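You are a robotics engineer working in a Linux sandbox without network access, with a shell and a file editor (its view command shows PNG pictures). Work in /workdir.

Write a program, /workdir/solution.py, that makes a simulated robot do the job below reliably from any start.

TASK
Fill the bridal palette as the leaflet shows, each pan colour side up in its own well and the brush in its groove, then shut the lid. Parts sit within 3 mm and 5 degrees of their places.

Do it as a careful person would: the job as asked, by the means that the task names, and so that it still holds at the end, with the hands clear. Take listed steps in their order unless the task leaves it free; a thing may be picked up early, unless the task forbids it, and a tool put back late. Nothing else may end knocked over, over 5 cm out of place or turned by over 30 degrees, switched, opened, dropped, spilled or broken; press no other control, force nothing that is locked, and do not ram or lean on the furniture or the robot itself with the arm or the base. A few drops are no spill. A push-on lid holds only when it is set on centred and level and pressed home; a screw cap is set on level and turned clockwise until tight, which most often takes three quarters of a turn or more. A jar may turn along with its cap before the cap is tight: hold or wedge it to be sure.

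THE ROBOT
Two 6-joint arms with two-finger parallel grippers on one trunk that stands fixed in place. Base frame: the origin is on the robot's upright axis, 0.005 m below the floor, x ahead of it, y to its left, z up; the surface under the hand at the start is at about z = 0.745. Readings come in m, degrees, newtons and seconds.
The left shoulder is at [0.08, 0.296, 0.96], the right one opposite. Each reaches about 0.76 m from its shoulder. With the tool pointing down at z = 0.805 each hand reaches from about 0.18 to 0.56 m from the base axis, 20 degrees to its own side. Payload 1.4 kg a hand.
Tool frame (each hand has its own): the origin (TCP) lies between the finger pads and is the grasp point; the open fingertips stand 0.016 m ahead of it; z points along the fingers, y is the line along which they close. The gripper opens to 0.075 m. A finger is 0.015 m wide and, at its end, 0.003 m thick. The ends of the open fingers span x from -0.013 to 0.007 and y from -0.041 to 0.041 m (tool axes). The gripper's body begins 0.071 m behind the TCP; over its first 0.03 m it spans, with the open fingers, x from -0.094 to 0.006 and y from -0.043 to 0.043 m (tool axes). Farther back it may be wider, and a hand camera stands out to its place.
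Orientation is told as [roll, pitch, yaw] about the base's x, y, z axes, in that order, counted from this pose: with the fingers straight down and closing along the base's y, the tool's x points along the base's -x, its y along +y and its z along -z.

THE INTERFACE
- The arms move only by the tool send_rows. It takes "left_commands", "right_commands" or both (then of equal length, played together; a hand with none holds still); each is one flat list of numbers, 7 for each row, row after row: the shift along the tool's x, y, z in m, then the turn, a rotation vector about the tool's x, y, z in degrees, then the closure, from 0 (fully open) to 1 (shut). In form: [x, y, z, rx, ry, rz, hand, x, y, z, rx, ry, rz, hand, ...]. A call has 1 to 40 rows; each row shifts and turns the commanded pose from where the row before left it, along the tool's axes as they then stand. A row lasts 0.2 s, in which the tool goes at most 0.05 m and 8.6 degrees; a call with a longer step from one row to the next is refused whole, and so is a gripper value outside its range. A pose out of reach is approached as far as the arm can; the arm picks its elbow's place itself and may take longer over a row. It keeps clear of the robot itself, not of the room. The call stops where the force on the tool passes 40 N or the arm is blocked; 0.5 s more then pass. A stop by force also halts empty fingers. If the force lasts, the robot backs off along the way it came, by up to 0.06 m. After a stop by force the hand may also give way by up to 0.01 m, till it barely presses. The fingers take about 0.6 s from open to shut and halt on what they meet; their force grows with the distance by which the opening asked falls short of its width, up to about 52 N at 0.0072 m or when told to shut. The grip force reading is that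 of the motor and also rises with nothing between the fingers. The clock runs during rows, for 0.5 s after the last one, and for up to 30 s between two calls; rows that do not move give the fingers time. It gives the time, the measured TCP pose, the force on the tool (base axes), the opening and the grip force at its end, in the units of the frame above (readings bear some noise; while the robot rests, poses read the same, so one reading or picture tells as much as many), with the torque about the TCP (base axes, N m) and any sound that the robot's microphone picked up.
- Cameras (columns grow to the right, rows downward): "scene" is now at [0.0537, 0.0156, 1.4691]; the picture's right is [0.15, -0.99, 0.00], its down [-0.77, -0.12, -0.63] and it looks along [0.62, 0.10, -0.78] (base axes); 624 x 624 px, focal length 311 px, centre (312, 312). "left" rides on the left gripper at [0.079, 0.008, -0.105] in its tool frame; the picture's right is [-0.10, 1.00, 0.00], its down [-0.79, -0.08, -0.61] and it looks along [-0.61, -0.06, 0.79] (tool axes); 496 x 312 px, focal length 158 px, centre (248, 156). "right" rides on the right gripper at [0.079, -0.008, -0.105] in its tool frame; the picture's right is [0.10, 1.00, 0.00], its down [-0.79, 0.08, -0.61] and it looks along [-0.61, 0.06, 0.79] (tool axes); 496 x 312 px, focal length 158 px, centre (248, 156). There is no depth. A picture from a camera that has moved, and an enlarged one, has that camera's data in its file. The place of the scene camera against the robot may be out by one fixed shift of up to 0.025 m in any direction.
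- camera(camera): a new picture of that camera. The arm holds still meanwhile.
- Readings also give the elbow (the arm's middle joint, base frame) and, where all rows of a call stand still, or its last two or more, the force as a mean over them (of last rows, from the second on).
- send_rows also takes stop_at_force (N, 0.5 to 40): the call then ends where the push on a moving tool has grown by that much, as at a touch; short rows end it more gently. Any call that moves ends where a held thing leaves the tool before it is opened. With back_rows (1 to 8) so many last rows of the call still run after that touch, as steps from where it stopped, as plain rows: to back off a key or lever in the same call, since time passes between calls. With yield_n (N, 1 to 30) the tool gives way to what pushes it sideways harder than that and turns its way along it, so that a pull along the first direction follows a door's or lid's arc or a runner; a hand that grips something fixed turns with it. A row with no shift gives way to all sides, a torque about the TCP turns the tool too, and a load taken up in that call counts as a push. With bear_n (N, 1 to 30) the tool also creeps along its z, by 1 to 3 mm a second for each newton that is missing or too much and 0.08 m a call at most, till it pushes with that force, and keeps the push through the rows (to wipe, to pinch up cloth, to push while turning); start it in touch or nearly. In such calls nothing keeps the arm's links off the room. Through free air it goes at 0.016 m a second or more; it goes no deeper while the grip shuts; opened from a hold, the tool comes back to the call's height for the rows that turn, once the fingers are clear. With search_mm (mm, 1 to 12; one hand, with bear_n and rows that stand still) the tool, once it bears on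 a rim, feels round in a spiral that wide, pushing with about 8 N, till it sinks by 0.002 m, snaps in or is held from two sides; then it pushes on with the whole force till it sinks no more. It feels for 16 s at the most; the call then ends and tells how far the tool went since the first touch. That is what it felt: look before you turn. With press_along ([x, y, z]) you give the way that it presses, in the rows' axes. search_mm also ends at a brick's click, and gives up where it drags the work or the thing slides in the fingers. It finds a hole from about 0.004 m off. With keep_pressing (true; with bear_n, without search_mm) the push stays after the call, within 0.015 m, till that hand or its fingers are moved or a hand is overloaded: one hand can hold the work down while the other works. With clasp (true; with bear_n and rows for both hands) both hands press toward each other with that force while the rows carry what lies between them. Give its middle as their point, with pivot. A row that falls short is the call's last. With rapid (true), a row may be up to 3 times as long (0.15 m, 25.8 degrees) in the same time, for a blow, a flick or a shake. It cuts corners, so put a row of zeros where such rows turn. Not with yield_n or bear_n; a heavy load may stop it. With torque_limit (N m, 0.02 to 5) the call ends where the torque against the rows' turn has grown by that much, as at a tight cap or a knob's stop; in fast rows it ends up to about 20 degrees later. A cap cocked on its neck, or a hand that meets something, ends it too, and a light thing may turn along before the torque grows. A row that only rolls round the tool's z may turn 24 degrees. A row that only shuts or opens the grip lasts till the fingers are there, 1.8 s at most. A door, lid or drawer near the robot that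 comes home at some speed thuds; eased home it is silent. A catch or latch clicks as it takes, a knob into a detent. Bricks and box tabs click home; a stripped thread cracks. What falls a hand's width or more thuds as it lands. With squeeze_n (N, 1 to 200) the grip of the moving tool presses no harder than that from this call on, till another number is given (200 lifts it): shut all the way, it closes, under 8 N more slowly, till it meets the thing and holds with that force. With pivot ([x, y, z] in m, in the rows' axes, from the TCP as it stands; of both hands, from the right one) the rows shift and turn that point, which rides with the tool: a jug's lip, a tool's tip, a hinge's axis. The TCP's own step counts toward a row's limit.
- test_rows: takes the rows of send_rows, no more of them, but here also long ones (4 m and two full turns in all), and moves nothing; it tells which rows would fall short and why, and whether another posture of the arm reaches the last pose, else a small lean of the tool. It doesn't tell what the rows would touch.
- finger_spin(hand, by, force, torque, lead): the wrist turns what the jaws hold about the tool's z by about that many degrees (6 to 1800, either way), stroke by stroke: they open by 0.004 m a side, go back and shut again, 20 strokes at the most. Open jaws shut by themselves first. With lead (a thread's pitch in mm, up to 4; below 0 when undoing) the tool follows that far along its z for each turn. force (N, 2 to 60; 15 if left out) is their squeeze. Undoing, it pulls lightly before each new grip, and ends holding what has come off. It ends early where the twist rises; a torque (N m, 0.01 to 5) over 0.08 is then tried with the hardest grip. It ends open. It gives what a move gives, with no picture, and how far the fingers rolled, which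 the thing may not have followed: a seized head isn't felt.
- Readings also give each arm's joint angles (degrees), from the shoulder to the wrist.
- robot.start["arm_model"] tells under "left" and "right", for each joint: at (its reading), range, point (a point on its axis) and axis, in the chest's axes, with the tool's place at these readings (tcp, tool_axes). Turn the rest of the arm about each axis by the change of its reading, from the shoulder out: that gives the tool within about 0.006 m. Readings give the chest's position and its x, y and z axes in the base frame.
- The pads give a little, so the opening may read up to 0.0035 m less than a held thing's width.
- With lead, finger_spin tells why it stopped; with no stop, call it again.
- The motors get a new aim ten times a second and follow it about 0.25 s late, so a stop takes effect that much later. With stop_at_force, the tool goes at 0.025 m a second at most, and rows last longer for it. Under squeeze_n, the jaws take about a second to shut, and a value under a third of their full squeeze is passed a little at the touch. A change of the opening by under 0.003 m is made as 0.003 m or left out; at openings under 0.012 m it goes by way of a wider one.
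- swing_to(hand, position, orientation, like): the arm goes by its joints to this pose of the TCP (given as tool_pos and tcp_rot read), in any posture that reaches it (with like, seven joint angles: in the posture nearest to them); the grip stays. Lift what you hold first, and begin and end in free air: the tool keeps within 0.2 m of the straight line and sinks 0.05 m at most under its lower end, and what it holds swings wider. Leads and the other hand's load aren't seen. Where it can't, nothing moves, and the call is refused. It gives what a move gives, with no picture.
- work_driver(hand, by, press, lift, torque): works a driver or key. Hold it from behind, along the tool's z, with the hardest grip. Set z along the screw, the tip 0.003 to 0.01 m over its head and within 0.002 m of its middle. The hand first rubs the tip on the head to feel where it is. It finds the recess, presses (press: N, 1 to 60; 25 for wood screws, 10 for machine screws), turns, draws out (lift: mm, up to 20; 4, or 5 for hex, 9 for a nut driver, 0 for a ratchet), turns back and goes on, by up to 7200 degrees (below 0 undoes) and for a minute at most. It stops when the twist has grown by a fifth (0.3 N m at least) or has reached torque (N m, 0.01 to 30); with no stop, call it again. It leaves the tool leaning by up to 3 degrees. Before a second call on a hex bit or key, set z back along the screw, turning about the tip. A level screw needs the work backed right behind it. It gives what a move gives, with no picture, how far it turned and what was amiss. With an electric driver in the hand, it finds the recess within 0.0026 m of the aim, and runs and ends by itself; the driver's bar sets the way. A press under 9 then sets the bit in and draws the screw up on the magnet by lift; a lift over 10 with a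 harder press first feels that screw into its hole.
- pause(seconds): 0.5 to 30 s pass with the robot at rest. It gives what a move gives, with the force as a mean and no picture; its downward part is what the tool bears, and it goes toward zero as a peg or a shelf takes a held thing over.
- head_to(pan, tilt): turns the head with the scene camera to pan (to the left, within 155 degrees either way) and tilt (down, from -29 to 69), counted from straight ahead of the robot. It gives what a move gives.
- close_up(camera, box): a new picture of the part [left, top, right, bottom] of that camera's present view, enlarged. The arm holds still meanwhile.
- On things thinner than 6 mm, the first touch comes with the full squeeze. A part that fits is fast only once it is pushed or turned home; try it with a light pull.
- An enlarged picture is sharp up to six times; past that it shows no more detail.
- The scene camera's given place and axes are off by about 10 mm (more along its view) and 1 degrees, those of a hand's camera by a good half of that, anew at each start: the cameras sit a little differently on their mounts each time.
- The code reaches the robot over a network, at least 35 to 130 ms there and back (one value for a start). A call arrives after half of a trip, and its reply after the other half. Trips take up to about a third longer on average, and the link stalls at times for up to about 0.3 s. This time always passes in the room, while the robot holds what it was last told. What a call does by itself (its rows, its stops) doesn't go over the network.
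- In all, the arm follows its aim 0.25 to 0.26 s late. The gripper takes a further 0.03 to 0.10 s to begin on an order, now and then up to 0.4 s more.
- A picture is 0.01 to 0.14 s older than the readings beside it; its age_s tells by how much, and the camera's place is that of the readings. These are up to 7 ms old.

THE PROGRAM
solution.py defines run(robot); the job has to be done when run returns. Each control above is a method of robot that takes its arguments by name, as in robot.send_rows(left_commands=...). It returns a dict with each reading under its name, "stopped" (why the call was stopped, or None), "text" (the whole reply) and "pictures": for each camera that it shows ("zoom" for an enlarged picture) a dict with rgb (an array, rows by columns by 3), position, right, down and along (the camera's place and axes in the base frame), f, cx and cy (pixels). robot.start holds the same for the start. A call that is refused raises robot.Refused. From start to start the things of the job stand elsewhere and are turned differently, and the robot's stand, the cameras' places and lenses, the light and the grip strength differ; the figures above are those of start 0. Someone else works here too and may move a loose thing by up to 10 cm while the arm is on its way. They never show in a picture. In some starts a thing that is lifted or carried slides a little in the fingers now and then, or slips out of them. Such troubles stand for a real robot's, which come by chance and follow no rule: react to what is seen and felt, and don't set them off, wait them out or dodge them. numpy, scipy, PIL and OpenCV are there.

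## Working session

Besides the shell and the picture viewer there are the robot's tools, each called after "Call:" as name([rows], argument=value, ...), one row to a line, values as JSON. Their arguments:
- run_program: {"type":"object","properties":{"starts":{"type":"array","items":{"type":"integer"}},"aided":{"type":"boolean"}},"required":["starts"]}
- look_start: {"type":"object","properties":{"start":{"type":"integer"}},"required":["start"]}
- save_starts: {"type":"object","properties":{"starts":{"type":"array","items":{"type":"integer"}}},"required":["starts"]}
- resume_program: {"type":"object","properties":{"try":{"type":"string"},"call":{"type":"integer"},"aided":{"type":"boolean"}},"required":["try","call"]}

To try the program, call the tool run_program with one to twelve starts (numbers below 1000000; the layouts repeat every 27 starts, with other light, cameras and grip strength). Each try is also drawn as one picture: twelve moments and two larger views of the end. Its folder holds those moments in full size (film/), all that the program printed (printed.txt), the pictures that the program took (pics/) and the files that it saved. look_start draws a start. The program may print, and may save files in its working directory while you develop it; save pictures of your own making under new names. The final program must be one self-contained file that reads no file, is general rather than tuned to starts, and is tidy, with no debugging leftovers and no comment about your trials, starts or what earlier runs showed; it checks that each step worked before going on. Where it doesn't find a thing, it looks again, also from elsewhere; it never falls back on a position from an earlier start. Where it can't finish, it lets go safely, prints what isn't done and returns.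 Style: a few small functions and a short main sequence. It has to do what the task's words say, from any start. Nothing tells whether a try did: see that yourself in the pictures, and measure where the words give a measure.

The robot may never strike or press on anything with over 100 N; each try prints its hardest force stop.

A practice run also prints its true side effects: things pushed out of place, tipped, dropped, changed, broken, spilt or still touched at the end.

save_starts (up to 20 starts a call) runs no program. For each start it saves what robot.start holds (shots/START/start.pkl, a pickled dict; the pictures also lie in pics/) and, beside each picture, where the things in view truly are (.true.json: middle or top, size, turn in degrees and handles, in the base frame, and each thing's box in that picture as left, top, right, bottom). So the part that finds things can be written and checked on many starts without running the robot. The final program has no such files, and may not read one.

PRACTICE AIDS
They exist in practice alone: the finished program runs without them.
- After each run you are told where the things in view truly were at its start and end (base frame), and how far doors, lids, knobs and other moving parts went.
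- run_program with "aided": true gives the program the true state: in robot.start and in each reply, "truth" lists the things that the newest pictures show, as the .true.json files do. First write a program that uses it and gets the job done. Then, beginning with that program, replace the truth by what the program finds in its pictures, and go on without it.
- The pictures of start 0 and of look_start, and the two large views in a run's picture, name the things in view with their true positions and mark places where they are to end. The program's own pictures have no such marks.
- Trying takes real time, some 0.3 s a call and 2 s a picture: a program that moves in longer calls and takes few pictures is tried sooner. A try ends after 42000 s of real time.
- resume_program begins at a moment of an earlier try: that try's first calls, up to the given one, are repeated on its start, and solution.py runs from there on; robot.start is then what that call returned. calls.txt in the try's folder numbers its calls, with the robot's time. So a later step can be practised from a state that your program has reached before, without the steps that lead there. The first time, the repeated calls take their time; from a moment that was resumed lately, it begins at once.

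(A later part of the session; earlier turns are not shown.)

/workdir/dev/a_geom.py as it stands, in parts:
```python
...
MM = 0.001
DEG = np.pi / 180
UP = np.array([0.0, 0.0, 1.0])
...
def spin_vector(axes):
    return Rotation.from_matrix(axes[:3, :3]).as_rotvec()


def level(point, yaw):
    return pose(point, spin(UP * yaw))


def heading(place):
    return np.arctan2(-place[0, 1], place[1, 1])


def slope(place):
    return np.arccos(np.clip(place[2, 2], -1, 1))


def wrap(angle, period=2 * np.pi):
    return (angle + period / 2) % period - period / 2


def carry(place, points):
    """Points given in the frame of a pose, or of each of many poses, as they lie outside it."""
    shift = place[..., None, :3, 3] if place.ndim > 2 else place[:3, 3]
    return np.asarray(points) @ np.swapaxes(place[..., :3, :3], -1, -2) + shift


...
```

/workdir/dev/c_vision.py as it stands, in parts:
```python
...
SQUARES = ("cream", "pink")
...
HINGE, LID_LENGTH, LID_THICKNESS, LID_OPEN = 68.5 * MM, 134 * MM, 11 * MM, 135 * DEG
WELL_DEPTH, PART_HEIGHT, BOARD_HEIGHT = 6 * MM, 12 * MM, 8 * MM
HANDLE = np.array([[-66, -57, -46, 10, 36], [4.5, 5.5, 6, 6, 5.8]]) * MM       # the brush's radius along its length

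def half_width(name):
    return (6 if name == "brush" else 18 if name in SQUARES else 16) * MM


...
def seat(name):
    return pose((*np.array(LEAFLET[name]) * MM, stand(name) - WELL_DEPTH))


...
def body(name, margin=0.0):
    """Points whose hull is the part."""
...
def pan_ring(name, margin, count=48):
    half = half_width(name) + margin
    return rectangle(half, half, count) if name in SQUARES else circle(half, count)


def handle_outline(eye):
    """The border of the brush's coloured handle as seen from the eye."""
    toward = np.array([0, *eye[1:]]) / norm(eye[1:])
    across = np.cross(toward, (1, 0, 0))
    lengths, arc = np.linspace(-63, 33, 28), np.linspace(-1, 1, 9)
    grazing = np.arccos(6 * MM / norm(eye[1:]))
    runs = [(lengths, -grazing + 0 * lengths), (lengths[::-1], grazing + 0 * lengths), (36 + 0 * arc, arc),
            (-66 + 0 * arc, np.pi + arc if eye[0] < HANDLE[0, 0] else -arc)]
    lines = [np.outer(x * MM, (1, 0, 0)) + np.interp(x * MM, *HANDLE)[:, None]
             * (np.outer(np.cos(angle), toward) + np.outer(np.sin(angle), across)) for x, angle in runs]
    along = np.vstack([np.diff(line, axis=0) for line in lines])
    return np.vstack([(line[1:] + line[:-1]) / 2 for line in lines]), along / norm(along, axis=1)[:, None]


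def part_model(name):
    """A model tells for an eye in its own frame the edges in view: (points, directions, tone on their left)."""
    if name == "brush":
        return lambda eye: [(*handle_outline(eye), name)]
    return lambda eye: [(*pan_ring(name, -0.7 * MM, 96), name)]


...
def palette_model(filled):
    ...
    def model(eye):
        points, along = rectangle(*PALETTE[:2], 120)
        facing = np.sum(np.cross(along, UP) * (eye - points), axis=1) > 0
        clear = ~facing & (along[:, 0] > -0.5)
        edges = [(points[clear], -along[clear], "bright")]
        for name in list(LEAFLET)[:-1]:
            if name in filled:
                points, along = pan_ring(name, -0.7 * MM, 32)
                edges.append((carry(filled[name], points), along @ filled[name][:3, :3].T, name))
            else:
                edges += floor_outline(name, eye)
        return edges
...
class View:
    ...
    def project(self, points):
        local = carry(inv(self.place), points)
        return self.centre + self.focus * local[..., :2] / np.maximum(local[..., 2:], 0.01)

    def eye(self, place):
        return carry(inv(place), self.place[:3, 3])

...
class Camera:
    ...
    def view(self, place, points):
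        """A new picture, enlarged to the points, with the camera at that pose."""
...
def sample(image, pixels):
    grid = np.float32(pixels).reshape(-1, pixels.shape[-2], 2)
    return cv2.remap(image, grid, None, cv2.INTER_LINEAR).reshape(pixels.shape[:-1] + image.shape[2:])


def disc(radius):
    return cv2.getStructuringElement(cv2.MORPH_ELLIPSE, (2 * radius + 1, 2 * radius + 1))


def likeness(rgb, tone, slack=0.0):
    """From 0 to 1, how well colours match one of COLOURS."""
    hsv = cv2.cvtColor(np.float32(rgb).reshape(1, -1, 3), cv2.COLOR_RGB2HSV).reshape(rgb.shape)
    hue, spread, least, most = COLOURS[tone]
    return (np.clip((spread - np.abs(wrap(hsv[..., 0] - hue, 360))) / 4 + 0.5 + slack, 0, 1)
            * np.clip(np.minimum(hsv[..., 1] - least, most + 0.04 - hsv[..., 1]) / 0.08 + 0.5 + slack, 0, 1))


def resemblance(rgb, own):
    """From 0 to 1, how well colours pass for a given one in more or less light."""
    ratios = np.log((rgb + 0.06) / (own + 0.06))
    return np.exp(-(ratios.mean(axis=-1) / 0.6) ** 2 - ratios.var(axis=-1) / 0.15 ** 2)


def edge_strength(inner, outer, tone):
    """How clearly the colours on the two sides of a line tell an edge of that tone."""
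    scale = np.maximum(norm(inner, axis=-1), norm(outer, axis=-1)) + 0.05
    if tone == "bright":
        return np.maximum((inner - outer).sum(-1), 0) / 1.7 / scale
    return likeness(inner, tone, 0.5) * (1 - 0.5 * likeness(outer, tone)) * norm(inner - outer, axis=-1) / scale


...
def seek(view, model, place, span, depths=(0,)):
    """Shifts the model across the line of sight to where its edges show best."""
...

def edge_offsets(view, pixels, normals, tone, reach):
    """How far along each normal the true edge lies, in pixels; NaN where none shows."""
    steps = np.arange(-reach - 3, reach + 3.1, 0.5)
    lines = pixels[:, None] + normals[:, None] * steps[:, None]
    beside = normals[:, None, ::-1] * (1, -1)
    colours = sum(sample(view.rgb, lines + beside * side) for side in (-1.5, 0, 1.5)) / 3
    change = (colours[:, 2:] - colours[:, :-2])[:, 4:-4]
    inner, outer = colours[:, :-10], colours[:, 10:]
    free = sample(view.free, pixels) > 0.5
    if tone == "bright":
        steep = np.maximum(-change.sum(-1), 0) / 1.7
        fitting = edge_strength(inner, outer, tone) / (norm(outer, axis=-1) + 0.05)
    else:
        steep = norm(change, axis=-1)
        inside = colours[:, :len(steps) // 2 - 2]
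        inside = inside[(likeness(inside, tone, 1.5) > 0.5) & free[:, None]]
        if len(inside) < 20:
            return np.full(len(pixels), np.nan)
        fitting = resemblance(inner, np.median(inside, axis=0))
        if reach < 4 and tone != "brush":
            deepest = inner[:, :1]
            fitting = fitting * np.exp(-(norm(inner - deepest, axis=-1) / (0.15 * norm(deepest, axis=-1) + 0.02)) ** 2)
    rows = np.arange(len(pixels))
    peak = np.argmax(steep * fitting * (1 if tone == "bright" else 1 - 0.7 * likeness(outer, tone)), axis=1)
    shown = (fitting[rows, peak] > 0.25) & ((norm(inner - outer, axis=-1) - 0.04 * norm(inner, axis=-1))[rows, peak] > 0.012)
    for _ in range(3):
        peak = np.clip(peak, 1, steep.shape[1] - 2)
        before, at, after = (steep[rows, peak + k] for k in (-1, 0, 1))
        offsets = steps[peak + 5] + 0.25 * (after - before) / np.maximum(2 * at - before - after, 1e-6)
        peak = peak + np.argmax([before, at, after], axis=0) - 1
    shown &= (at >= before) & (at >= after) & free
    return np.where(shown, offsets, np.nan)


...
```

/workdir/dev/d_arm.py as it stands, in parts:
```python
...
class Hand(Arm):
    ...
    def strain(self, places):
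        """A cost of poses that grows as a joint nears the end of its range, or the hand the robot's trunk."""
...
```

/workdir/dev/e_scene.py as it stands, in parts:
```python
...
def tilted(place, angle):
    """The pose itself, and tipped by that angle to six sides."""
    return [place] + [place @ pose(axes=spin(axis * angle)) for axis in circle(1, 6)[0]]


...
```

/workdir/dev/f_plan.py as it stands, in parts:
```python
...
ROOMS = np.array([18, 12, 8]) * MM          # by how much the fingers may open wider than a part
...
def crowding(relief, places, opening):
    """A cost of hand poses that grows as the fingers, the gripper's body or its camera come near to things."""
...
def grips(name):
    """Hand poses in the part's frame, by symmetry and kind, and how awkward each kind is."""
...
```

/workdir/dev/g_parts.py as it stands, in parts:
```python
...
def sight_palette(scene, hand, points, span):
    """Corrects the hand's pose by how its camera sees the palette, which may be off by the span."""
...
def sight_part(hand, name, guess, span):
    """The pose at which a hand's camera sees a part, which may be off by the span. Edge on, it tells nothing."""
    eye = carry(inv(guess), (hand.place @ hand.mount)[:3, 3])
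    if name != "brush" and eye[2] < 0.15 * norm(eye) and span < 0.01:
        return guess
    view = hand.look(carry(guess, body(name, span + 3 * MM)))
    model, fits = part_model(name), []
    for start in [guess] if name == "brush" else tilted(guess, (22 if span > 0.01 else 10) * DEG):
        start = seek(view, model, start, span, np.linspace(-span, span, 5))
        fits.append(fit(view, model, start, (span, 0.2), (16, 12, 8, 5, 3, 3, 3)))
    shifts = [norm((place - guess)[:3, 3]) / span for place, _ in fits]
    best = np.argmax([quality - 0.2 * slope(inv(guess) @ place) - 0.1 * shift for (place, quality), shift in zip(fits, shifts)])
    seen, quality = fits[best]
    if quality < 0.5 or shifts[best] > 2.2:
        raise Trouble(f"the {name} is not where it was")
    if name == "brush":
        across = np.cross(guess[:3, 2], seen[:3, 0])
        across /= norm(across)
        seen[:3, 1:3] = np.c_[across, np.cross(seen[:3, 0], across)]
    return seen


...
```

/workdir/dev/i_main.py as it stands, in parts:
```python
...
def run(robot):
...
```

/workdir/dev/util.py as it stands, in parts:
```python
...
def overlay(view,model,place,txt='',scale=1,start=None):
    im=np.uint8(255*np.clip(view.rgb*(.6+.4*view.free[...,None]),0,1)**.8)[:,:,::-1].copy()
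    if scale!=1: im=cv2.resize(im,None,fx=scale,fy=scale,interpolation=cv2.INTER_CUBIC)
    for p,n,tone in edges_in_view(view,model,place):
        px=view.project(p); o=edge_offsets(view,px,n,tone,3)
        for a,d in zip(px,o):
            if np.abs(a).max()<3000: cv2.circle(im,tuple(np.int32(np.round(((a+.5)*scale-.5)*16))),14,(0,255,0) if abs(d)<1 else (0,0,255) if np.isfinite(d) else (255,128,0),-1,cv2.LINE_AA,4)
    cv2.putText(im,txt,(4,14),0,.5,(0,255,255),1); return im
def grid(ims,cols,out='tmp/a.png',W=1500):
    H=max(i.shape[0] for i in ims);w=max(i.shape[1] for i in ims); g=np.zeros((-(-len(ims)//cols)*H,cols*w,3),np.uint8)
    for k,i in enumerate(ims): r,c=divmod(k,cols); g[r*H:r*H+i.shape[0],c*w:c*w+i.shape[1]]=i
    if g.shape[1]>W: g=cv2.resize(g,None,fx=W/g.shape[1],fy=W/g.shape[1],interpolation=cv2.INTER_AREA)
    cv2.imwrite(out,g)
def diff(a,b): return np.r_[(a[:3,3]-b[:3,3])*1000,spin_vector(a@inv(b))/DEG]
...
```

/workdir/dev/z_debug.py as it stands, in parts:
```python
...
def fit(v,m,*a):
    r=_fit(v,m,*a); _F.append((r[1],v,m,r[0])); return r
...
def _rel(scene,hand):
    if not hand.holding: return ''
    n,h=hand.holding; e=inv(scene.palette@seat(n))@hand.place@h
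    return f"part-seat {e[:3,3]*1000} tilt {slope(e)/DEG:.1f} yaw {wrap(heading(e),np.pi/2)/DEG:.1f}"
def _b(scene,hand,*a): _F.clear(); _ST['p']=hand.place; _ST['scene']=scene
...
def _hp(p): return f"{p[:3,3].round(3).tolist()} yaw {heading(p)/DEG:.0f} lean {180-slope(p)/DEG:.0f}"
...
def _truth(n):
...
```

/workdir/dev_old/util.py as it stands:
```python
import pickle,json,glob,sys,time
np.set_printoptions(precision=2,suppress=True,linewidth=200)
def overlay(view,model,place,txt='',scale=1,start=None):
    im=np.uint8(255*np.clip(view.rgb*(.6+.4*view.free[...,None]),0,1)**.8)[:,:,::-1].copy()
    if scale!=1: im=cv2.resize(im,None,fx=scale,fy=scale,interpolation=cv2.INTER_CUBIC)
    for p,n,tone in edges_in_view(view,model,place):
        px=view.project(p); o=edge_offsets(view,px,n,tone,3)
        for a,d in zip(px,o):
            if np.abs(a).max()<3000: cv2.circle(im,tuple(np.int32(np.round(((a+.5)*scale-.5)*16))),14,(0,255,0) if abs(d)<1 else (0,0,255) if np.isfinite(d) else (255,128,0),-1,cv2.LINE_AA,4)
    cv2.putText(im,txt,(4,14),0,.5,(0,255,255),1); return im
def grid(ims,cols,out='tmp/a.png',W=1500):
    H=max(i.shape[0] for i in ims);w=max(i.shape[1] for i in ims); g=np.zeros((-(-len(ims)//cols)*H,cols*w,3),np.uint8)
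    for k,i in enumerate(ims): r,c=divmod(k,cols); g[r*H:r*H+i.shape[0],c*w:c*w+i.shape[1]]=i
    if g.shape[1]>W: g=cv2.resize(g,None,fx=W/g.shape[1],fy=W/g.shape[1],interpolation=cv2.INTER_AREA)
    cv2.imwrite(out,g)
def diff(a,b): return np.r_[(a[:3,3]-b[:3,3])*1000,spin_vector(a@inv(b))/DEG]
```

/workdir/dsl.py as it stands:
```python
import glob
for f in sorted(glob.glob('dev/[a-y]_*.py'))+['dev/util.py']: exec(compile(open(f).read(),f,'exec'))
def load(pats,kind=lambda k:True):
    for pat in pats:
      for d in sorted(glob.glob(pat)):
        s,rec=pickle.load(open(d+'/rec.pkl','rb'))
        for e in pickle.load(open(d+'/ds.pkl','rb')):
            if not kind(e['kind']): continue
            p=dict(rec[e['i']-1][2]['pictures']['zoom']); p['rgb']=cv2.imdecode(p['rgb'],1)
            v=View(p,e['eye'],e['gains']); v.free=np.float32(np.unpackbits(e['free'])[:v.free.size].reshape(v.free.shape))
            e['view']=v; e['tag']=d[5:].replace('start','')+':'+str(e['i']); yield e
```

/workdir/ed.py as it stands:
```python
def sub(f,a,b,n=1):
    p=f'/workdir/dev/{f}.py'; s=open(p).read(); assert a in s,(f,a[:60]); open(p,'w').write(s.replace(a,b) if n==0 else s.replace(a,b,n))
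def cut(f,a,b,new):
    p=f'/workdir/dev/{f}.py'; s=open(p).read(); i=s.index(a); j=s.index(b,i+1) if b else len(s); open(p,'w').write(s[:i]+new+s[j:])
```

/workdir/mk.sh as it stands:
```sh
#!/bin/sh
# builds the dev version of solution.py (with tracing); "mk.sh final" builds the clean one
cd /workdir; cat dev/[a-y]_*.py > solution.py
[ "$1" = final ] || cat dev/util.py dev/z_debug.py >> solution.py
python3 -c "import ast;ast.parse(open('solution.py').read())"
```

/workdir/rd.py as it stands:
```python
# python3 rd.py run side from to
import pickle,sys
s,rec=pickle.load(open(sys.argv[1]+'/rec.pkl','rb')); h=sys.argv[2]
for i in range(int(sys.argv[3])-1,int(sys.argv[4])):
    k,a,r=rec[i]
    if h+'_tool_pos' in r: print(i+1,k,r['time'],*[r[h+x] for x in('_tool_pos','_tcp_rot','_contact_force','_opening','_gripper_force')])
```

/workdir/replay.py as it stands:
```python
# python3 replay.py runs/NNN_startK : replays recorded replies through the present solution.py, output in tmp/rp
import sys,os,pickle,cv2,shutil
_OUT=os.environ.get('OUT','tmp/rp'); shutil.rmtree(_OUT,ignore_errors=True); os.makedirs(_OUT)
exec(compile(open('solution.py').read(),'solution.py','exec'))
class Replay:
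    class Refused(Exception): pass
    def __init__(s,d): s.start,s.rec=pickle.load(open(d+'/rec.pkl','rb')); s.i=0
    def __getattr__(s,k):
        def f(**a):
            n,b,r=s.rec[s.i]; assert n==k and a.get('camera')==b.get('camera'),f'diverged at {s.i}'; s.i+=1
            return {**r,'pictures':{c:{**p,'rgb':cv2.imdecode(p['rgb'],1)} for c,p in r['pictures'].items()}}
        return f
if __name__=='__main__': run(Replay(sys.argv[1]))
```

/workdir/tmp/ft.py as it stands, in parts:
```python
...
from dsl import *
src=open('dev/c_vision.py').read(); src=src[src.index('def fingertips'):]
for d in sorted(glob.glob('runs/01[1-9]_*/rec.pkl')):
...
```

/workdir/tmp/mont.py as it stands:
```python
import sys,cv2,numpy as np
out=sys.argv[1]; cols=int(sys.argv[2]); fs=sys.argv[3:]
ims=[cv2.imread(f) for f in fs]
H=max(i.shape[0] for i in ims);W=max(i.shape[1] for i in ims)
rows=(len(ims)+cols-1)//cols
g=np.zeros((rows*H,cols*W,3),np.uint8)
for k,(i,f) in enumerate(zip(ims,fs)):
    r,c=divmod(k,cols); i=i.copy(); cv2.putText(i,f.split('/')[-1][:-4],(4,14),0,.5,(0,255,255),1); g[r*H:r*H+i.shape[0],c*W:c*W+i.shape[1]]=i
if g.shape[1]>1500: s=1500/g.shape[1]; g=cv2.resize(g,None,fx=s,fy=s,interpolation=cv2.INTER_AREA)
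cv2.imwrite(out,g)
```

```bash
cd /workdir && python3 - <<'E'
from ed import *
sub('z_debug','''yaw {wrap(heading(e),np.pi/2)/DEG:.1f}"''','''yaw {wrap(heading(e),np.pi/2)/DEG:.1f} {_truth(n).replace(n,'')}"''')
sub('z_debug','f"part-seat {e[:3,3]*1000}','f"seat {(e[:3,3]*1000).round(1)}')
E
./mk.sh; for r in 019_start2 019_start6 019_start5 019_start3; do OUT=tmp/rp_$r python3 replay.py runs/$r >/dev/null 2>&1 & done; wait; for r in 019_start2 019_start6 019_start5 019_start3; do cp tmp/rp_$r/trace.txt runs/$r/; done
cat > tmp/ne.py <<'E'
# nest stages: measured / true
import sys,re
for d in sys.argv[1:]:
    L=[re.sub(r' +',' ',l) for l in open(d+'/trace.txt')]; name=''
    for i,l in enumerate(L):
        if 'PART' in l: name=l.split()[-1]
        if ' hold ' in l and name in('cream','pink') and all('pal q' in L[i-k] for k in(2,3,4)):
            f=lambda l:(lambda m:(','.join(f'{float(x):.0f}' for x in m[0].split())+' / '+','.join(f'{float(x):.0f}' for x in m[-1].split())))(re.findall(r'\[([^]]*)\]',l.split('seat')[1]))
            print(d[5:],l.split()[0],name,' | '.join(f(L[k]) for k in(i-4,i-3,i+1)),'tip',L[i-1].split()[-1 if L[i-1].split()[-1]!=']' else -2])
E
python3 tmp/ne.py runs/019_*
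```

```text
019_start2 [314] cream 1,0,12 / -0,1,11 | 1,-1,7 / -1,0,5 | 2,-0,4 / -1,0,3 tip -7.32]
019_start2 [396] pink 2,2,14 / 2,1,15 | 1,0,5 / 1,-1,6 | 4,4,6 / 4,2,6 tip -6.86]
019_start2 [405] pink -2,1,11 / -2,0,12 | -1,-0,5 / -2,-1,6 | 1,1,4 / 1,-1,5 tip -7.11]
019_start2 [418] pink 1,1,13 / 2,-1,14 | -1,0,7 / 0,-2,8 | 3,3,5 / 3,0,6 tip -7.22]
019_start3 [269] cream -0,-3,10 / -2,-2,9 | 2,-1,4 / 1,0,3 | 1,1,-1 / -0,0,0 tip -2.17]
019_start3 [327] pink -3,-1,14 / -3,-4,15 | 2,3,3 / 1,0,5 | 0,2,-1 / 1,0,0 tip -5.14]
019_start5 [318] cream 2,3,13 / 8,5,11 | 1,2,12 / 8,5,10 | 4,4,14 / 9,6,11 tip -7.41]
019_start5 [332] cream 2,-1,12 / 10,-1,9 | -1,5,11 / 6,5,8 | -4,5,18 / 5,8,10 tip -12.49]
019_start5 [359] cream -9,-2,12 / 1,-0,5 | -10,-3,12 / 0,-1,5 | -7,-1,9 / 2,-0,4 tip -8.24]
019_start5 [398] pink 2,0,13 / 3,-2,14 | 1,1,4 / 1,-2,5 | 6,3,6 / 6,0,7 tip -4.63]
019_start5 [412] pink -1,1,11 / -2,-0,12 | -1,0,6 / -1,-0,7 | 0,1,3 / 1,0,4 tip -5.62]
019_start6 [299] cream -2,-3,12 / -2,-4,13 | -1,-2,8 / -2,-4,9 | -1,-5,11 / -3,-4,11 tip -8.92]
019_start6 [313] cream -3,1,12 / -4,2,13 | -2,2,10 / -3,2,12 | -8,6,12 / -5,4,15 tip -8.04]
019_start6 [366] cream 2,-2,12 / 0,-4,11 | -0,2,6 / -1,0,5 | 2,1,4 / -1,0,3 tip -7.65]
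019_start6 [379] cream 1,2,14 / -1,2,13 | 1,-1,7 / -2,-1,5 | -0,-0,2 / -0,0,3 tip -5.42]
019_start6 [415] pink 0,-2,10 / 1,-5,11 | -1,2,6 / 0,-1,7 | 0,5,3 / 0,-1,5 tip -5.58]
019_start6 [425] pink -1,1,13 / -2,-4,16 | 6,-3,6 / 6,-8,9 | 4,-5,6 / 5,-8,7 tip -6.15]
019_start6 [436] pink 2,-2,12 / 3,-5,14 | -2,4,4 / -1,0,6 | -0,3,3 / 0,-1,4 tip -6.23]
```

```bash
cd /workdir && rm -f tmp/a.png; python3 tmp/mont.py tmp/a.png 3 runs/019_start2/d402_pal.jpg runs/019_start2/d405_pink.jpg runs/019_start2/d418_pink.jpg runs/019_start5/d412_pink.jpg runs/019_start6/d415_pink.jpg runs/019_start6/d366_cream.jpg runs/019_start2/d314_cream.jpg runs/019_start5/d318_cream.jpg runs/019_start6/d299_cream.jpg; python3 rd.py runs/019_start2 left 399 404
```

```text
399 send_rows 601.6 [0.4084, -0.0558, 0.7916] [7.9, -20.9, -3.6] [3.6, -3.3, -1.5] 0.0354 17.1
401 send_rows 604.5 [0.4068, -0.0571, 0.785] [9.2, -22.2, -3.9] [-3.4, 7.7, 0.5] 0.0354 17.4
403 send_rows 607.3 [0.4099, -0.0562, 0.7847] [0.3, -15.7, -1.4] [3.0, -4.0, 1.0] 0.0354 17.0
```

View /workdir/tmp/a.png

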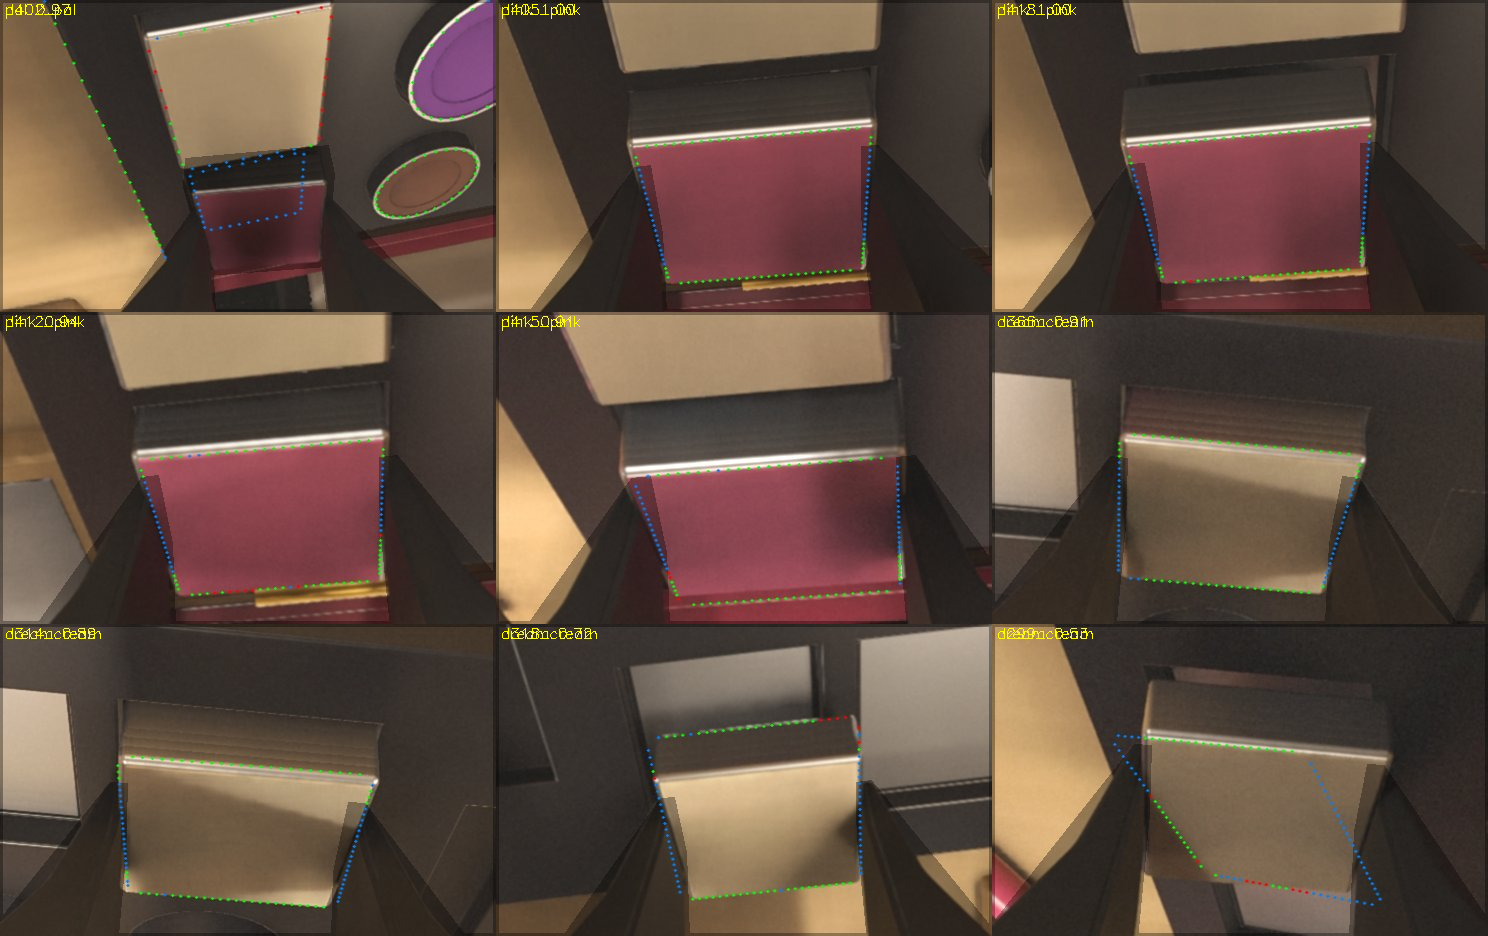

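```bash
cd /workdir && cat > tmp/bg.py <<'E'
# best_grip costs at a call of a replay: bg.py run call
import sys; sys.path.insert(0,'.'); A=sys.argv; __name__='x'
exec(open('replay.py').read())
_bg=best_grip
def best_grip(scene,hands,name,part,relief,rc):
    if len(_REC)==int(A[2]):
        holds,awk=grips(name); print(diff(inv(scene.palette)@part,seat(name)))
        for h in hands:
            for k,H in enumerate(holds[::max(1,len(holds)//8)]):
                c=np.array([crowding(relief,part@H,o) for o in 2*half_width(name)+ROOMS]); t=c+awk+h.strain(part@H); r,i=np.unravel_index(t.argmin(),t.shape)
                print(h.side,_hp(part@H[i]),'room',r,'crowd %.1f total %.1f'%(c[r,i],t[r,i]))
        sys.exit()
    return _bg(scene,hands,name,part,relief,rc)
run(Replay(A[1]))
E
python3 tmp/bg.py runs/019_start2 428
cat > tmp/hb.py <<'E'
# held part + palette measurement against the truth, in camera-aligned level axes (forward, left, up)
exec(open('dsl.py').read())
class H:
    holding=None; place=np.eye(4)
    def look(s,p): return s.v
    def correct(s,p): s.c=p
R={}; W=[]
for d in sum((sorted(glob.glob(a)) for a in sys.argv[2:]),[]):
    rec=pickle.load(open(d+'/rec.pkl','rb'))[1]; prev=None
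    for e in load([d]):
        a,prev=prev,e
        if not(a and a['kind']!='pal' and a['held'] and e['kind']=='pal' and e['i']==a['i']+1): continue
        n=a['kind']; h=H(); h.v=a['view']; h.mount=h.v.place
        if sys.argv[1]=='u' and n!='brush': h.v.free=cv2.dilate(h.v.free,disc(int(.002*h.v.focus/.14)))
        class S: palette=e['guess']; filled=e['filled']; lid=LID_OPEN
        try: X=sight_part(h,n,a['guess'],a['span']); h.v=e['view']; sight_palette(S,h,None,e['span'])
        except Trouble: print('fail',a['tag']); continue
        P=inv(h.c)@S.palette; M=carry(inv(P)@X,(0,0,0 if n=='brush' else -.006))
        t=rec[e['i']-1][2]['truth']+rec[a['i']-1][2]['truth']; p=[x for x in t if x['name']=='bridal palette'][0]; T=level(np.array(p['centre'])+UP*.008,p['yaw']*DEG)
        E=min((M-carry(inv(T),x['centre']) for x in t),key=norm); f=(M-e['view'].eye(P))*(1,1,0); f/=norm(f); E=np.array([f@E,np.cross(UP,f)@E,E[2]])*1000
        R.setdefault(n if n in('cream','pink','brush') else 'round',[]).append(E); W.append((norm(E),a['tag'],overlay(a['view'],part_model(n),X,a['tag']+str(E.round(1)))))
for k,v in R.items(): print(k,len(v),'median',np.median(v,0),'mad',1.48*np.median(np.abs(v-np.median(v,0)),0),'n>3',int((norm(np.array(v)[:,:2],axis=1)>3).sum()))
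W.sort(key=lambda w:-w[0]); grid([w[2] for w in W if w[0]<20][:6],3)
E
python3 tmp/hb.py m 'runs/01[569]_*' & python3 tmp/hb.py u 'runs/01[569]_*' > tmp/o.txt; wait; cat tmp/o.txt
```

```text
[  1.95  -2.58   6.    -0.87 -10.38  91.4 ]
left [0.404, -0.077, 0.8] yaw 1 lean 22 room 2 crowd 0.1 total 0.3
left [0.409, -0.084, 0.805] yaw 92 lean 26 room 2 crowd 5.7 total 133.4
left [0.417, -0.076, 0.806] yaw -179 lean 28 room 2 crowd 0.1 total 118.1
left [0.409, -0.071, 0.799] yaw -88 lean 23 room 2 crowd 5.3 total 5.5
right [0.404, -0.077, 0.8] yaw 1 lean 22 room 2 crowd 0.1 total 0.3
right [0.41, -0.082, 0.801] yaw 92 lean 10 room 2 crowd 3.2 total 3.4
right [0.417, -0.076, 0.805] yaw -179 lean 22 room 2 crowd 0.1 total 135.3
right [0.409, -0.068, 0.804] yaw -88 lean 15 room 2 crowd 3.2 total 114.1Traceback (most recent call last):
  File "/workdir/tmp/hb.py", line 10, in <module>
    for e in load([d]):
             ~~~~^^^^^
  File "<string>", line 9, in load
KeyError: 'zoom'
Traceback (most recent call last):
  File "/workdir/tmp/hb.py", line 10, in <module>
    for e in load([d]):
             ~~~~^^^^^
  File "<string>", line 9, in load
KeyError: 'zoom'
```

```bash
cd /workdir && sed -i "s/if not kind(e\['kind'\]): continue/if not kind(e['kind']) or 'zoom' not in rec[e['i']-1][2]['pictures']: continue/" dsl.py; python3 tmp/bg.py runs/019_start2 430; python3 rd.py runs/019_start2 right 429 439 | cut -c1-90; python3 tmp/hb.py m 'runs/01[569]_*' & python3 tmp/hb.py u 'runs/01[569]_*' > tmp/o.txt; wait; cat tmp/o.txt
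```

```text
[  1.95  -2.58   6.    -9.26 -10.53  90.26]
right [0.403, -0.077, 0.8] yaw 0 lean 20 room 2 crowd 0.1 total 0.3
right [0.409, -0.083, 0.801] yaw 90 lean 3 room 2 crowd 0.1 total 0.4
right [0.417, -0.077, 0.803] yaw -180 lean 18 room 2 crowd 0.1 total 132.3
right [0.409, -0.068, 0.803] yaw -90 lean 8 room 2 crowd 0.1 total 112.6
429 send_rows 643.7 [0.4037, -0.0611, 0.853] [-5.0, -20.7, -2.2] [-4.1, -4.4, -1.0] 0.075 
431 send_rows 648.9 [0.4164, -0.0657, 0.8102] [-0.3, -1.7, 85.0] [-0.1, -1.9, 2.0] 0.0541 
433 send_rows 651.5 [0.4082, -0.0659, 0.7938] [1.5, -3.4, 84.9] [-0.2, -0.2, 2.6] 0.0541 0
434 send_rows 653.0 [0.4036, -0.0668, 0.7928] [2.0, -3.0, 85.0] [5.9, 2.9, -1.1] 0.0541 0.
435 send_rows 654.6 [0.4044, -0.0654, 0.7942] [2.1, -3.1, 85.0] [-3.5, -3.8, 0.2] 0.0541 0
437 send_rows 657.0 [0.4064, -0.0674, 0.7883] [1.7, -3.1, 84.5] [-1.4, 0.1, 5.0] 0.0541 0.
438 send_rows 658.7 [0.4054, -0.0646, 0.7884] [2.0, -3.0, 84.5] [-5.6, -5.0, 4.0] 0.0541 0
439 send_rows 660.4 [0.4068, -0.0671, 0.7882] [1.9, -2.9, 84.4] [-1.1, 0.4, 4.9] 0.0541 0.
round 60 median [ 0.58  0.06 -0.18] mad [0.59 0.47 0.65] n>3 1
cream 32 median [-1.77 -0.3   0.74] mad [2.43 1.04 2.  ] n>3 10
pink 30 median [ 1.68  0.05 -0.89] mad [0.84 0.51 0.5 ] n>3 2
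brush 16 median [-1.79 -0.32  2.22] mad [1.33 0.71 0.71] n>3 2
round 60 median [ 0.61  0.03 -0.17] mad [0.55 0.5  0.63] n>3 0
cream 32 median [ 0.27 -0.28 -1.05] mad [2.4  0.61 1.14] n>3 8
pink 30 median [ 2.07  0.07 -1.13] mad [0.79 0.46 0.37] n>3 4
brush 16 median [-1.79 -0.32  2.22] mad [1.33 0.71 0.71] n>3 2
```

```bash
cd /workdir && python3 - <<'E'
from ed import *
sub('c_vision','def handle_outline','''def powder_outline(name, count):
    return pan_ring(name, (-1.0 if name in SQUARES else -0.75) * MM, count)


def handle_outline''')
sub('c_vision','pan_ring(name, -0.7 * MM, 96)','powder_outline(name, 96)')
sub('c_vision','pan_ring(name, -0.7 * MM, 32)','powder_outline(name, 32)')
sub('c_vision','[4.5, 5.5, 6, 6, 5.8]','[4.6, 5.6, 6.1, 6.1, 5.9]')
sub('g_parts','''    model, fits = part_model(name), []
    for start in [guess] if name == "brush" else tilted(guess, (22 if span > 0.01 else 10) * DEG):
        start = seek(view, model, start, span, np.linspace(-span, span, 5))
        fits.append(fit(view, model, start, (span, 0.2), (16, 12, 8, 5, 3, 3, 3)))
''','''    model = part_model(name)
    starts = [guess] if name == "brush" else tilted(guess, (22 if span > 0.01 else 10) * DEG)
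    starts = [guess] + [seek(view, model, start, span, np.linspace(-span, span, 5)) for start in starts]
    fits = [fit(view, model, start, (span, 0.2), (16, 12, 8, 5, 3, 3, 3)) for start in starts]
''')
sub('g_parts','quality - 0.2 * slope(inv(guess) @ place) - 0.1 * shift for (place, quality), shift in zip(fits, shifts)])','quality - 0.2 * norm(spin_vector(inv(guess) @ place)) - 0.1 * shift\n                      for (place, quality), shift in zip(fits, shifts)])')
E
rm -f tmp/a.png; python3 tmp/hb.py u 'runs/01[569]_*'
```

```text
round 60 median [ 0.28 -0.01  0.07] mad [0.5 0.5 0.6] n>3 0
cream 32 median [-0.87 -0.41  0.47] mad [1.43 0.81 1.11] n>3 8
pink 30 median [ 0.21 -0.04  0.25] mad [0.56 0.58 0.34] n>3 0
brush 16 median [-0.92 -0.22  0.95] mad [0.9  0.55 1.02] n>3 2
```

View /workdir/tmp/a.png

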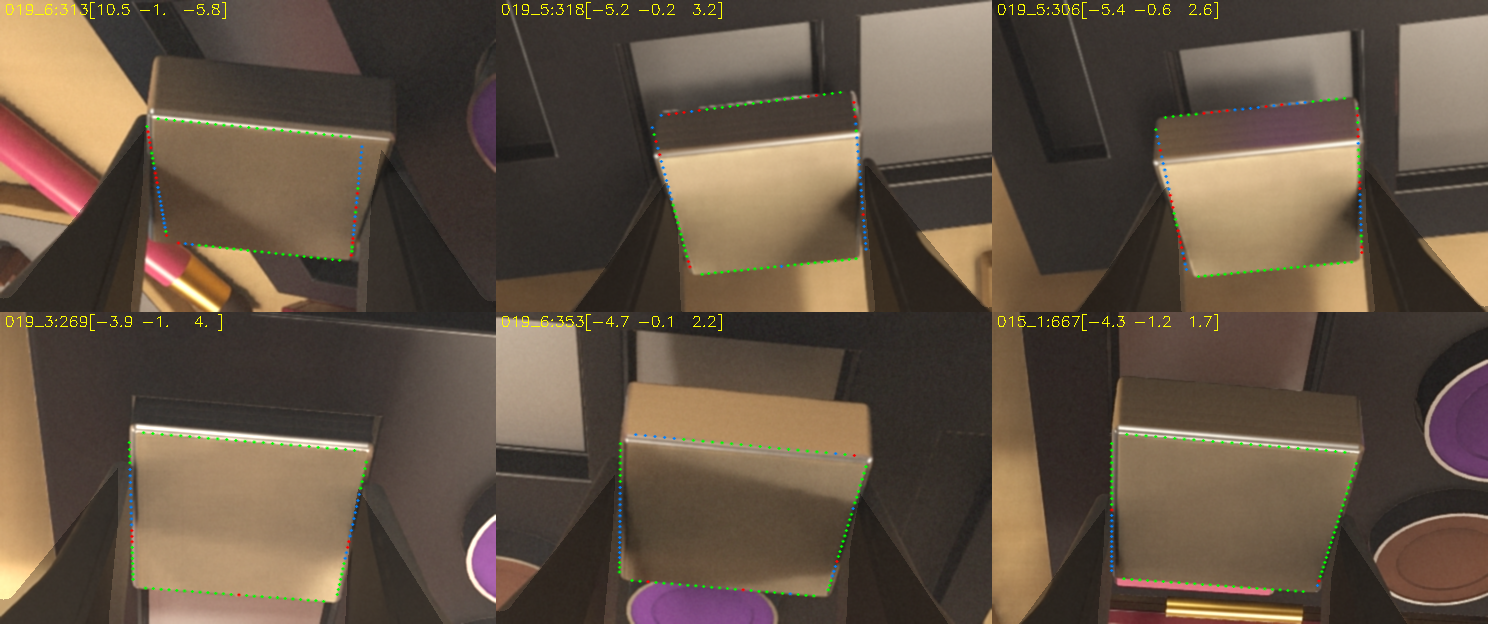

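```bash
cd /workdir && cat > tmp/cr.py <<'E'
exec(open('dsl.py').read())
E=[e for e in load(['runs/01[69]_*'],lambda k:k=='cream') if e['span']<.01]; ims=[]
for e in E[::len(E)//20][:20]:
    v=e['view']; X,q=fit(v,part_model('cream'),e['guess'],(.005,.2),(16,12,8,5,3,3,3)); px=v.project(carry(X,body('cream')[:4])); row=[]
    px=px[np.argsort(px[:,1])]; near=px[:2][np.argsort(px[:2,0])]
    for c in near: row.append(cv2.resize(cv2.getRectSubPix(v.rgb,(50,80),(float(c[0]),float(c[1]+22))),None,fx=2.9,fy=2.9,interpolation=cv2.INTER_CUBIC))
    im=np.hstack(row); im=np.uint8(np.clip(im/np.percentile(im,97),0,1)[:,:,::-1]*255).copy(); cv2.putText(im,e['tag']+'H'*e['held'],(2,12),0,.45,(0,255,255)); ims.append(np.pad(im,((0,4),(0,6),(0,0))))
grid(ims,5)
E
rm -f tmp/a.png; python3 tmp/cr.py
```

```text
(no output)
```

View /workdir/tmp/a.png

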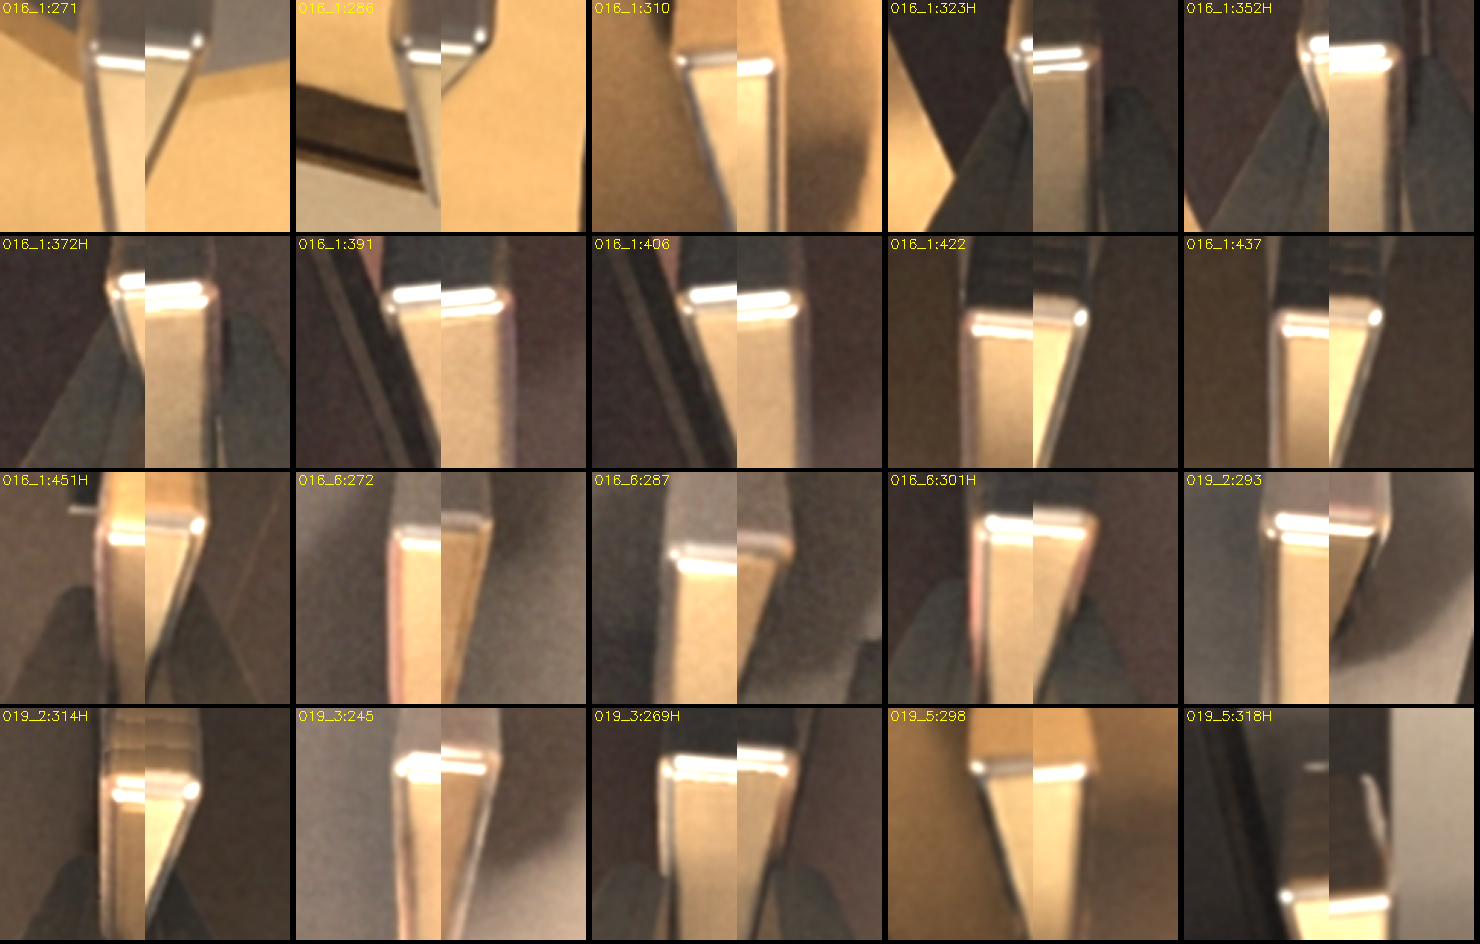

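```bash
cd /workdir && cp dev/c_vision.py tmp/c_vision_old.py && python3 - <<'E'
from ed import *
cut('c_vision','def edge_offsets','    rows = np.arange(len(pixels))','''def edge_offsets(view, pixels, normals, tone, reach):
    """How far along each normal the true edge lies, in pixels; NaN where none shows.

    The cream powder looks much like its steel rim, so there the first edge from within counts, however faint.
    """
    rim = int(np.ptp(pixels, axis=0).max() / 30) if tone == "cream" else 0
    steps = np.arange(-reach - rim - 3, reach + 3.1, 0.5)
    lines = pixels[:, None] + normals[:, None] * steps[:, None]
    beside = normals[:, None, ::-1] * (1, -1)
    colours = sum(sample(view.rgb, lines + beside * side) for side in (-1.5, 0, 1.5)) / 3
    change = (colours[:, 2:] - colours[:, :-2])[:, 4:-4]
    inner, outer = colours[:, :-10], colours[:, 10:]
    free = sample(view.free, pixels) > 0.5
    if tone == "bright":
        steep = np.maximum(-change.sum(-1), 0) / 1.7
        fitting = edge_strength(inner, outer, tone) / (norm(outer, axis=-1) + 0.05)
        merit = steep * fitting
    else:
        steep = norm(change, axis=-1)
        inside = colours[:, :len(steps) // 2 - 2]
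        inside = inside[(likeness(inside, tone, 1.5) > 0.5) & free[:, None]]
        if len(inside) < 20:
            return np.full(len(pixels), np.nan)
        fitting = resemblance(inner, np.median(inside, axis=0))
        if reach < 4 and tone != "brush":
            deepest = inner[:, :1]
            fitting = fitting * np.exp(-(norm(inner - deepest, axis=-1) / (0.15 * norm(deepest, axis=-1) + 0.02)) ** 2)
        merit = steep * fitting * (1 - 0.7 * likeness(outer, tone))
        if tone == "cream":
            faintest = FA * norm(inner[:, :1], axis=-1) + FB * np.percentile(steep, 25)
            merit = merit * (np.cumsum(np.cumsum(steep > faintest, axis=1) > 0, axis=1) < 7)
''')
sub('c_vision','''np.argmax(steep * fitting * (1 if tone == "bright" else 1 - 0.7 * likeness(outer, tone)), axis=1)''','np.argmax(merit, axis=1)')
s=open('tmp/hb.py').read().replace("R={}; W=[]","R={}; W=[]; import os; exec(os.environ.get('X',''))").replace("        n=a['kind'];","        if a['kind']!=os.environ.get('N',a['kind']): continue\n        n=a['kind'];")
open('tmp/hb.py','w').write(s)
E
for x in "FA=.02;FB=2" "FA=.035;FB=2"; do (echo $x $(N=cream X=$x python3 tmp/hb.py u 'runs/01[569]_*')) & done; wait;  for x in "FA=.012;FB=2" "FA=.015;FB=4"; do (echo $x $(N=cream X=$x python3 tmp/hb.py u 'runs/01[569]_*')) & done; wait
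```

```text
FA=.02;FB=2 fail 015_1:292 fail 019_2:314 fail 019_6:299 fail 019_6:313 fail 019_6:353 cream 27 median [-0.02 -0.3 -0.15] mad [1.23 0.78 0.61] n>3 2
FA=.035;FB=2 fail 015_1:292 fail 019_2:314 cream 30 median [-0.2 -0.33 -0.09] mad [0.91 0.78 0.6 ] n>3 2
FA=.012;FB=2 fail 015_1:292 fail 019_2:301 fail 019_2:314 fail 019_6:299 fail 019_6:313 fail 019_6:353 fail 019_6:366 fail 019_6:379 cream 24 median [ 0.25 -0.38 -0.34] mad [1.15 0.59 0.9 ] n>3 3
FA=.015;FB=4 fail 019_2:314 cream 31 median [-0.23 -0.32 -0.05] mad [0.99 0.79 0.65] n>3 4
```

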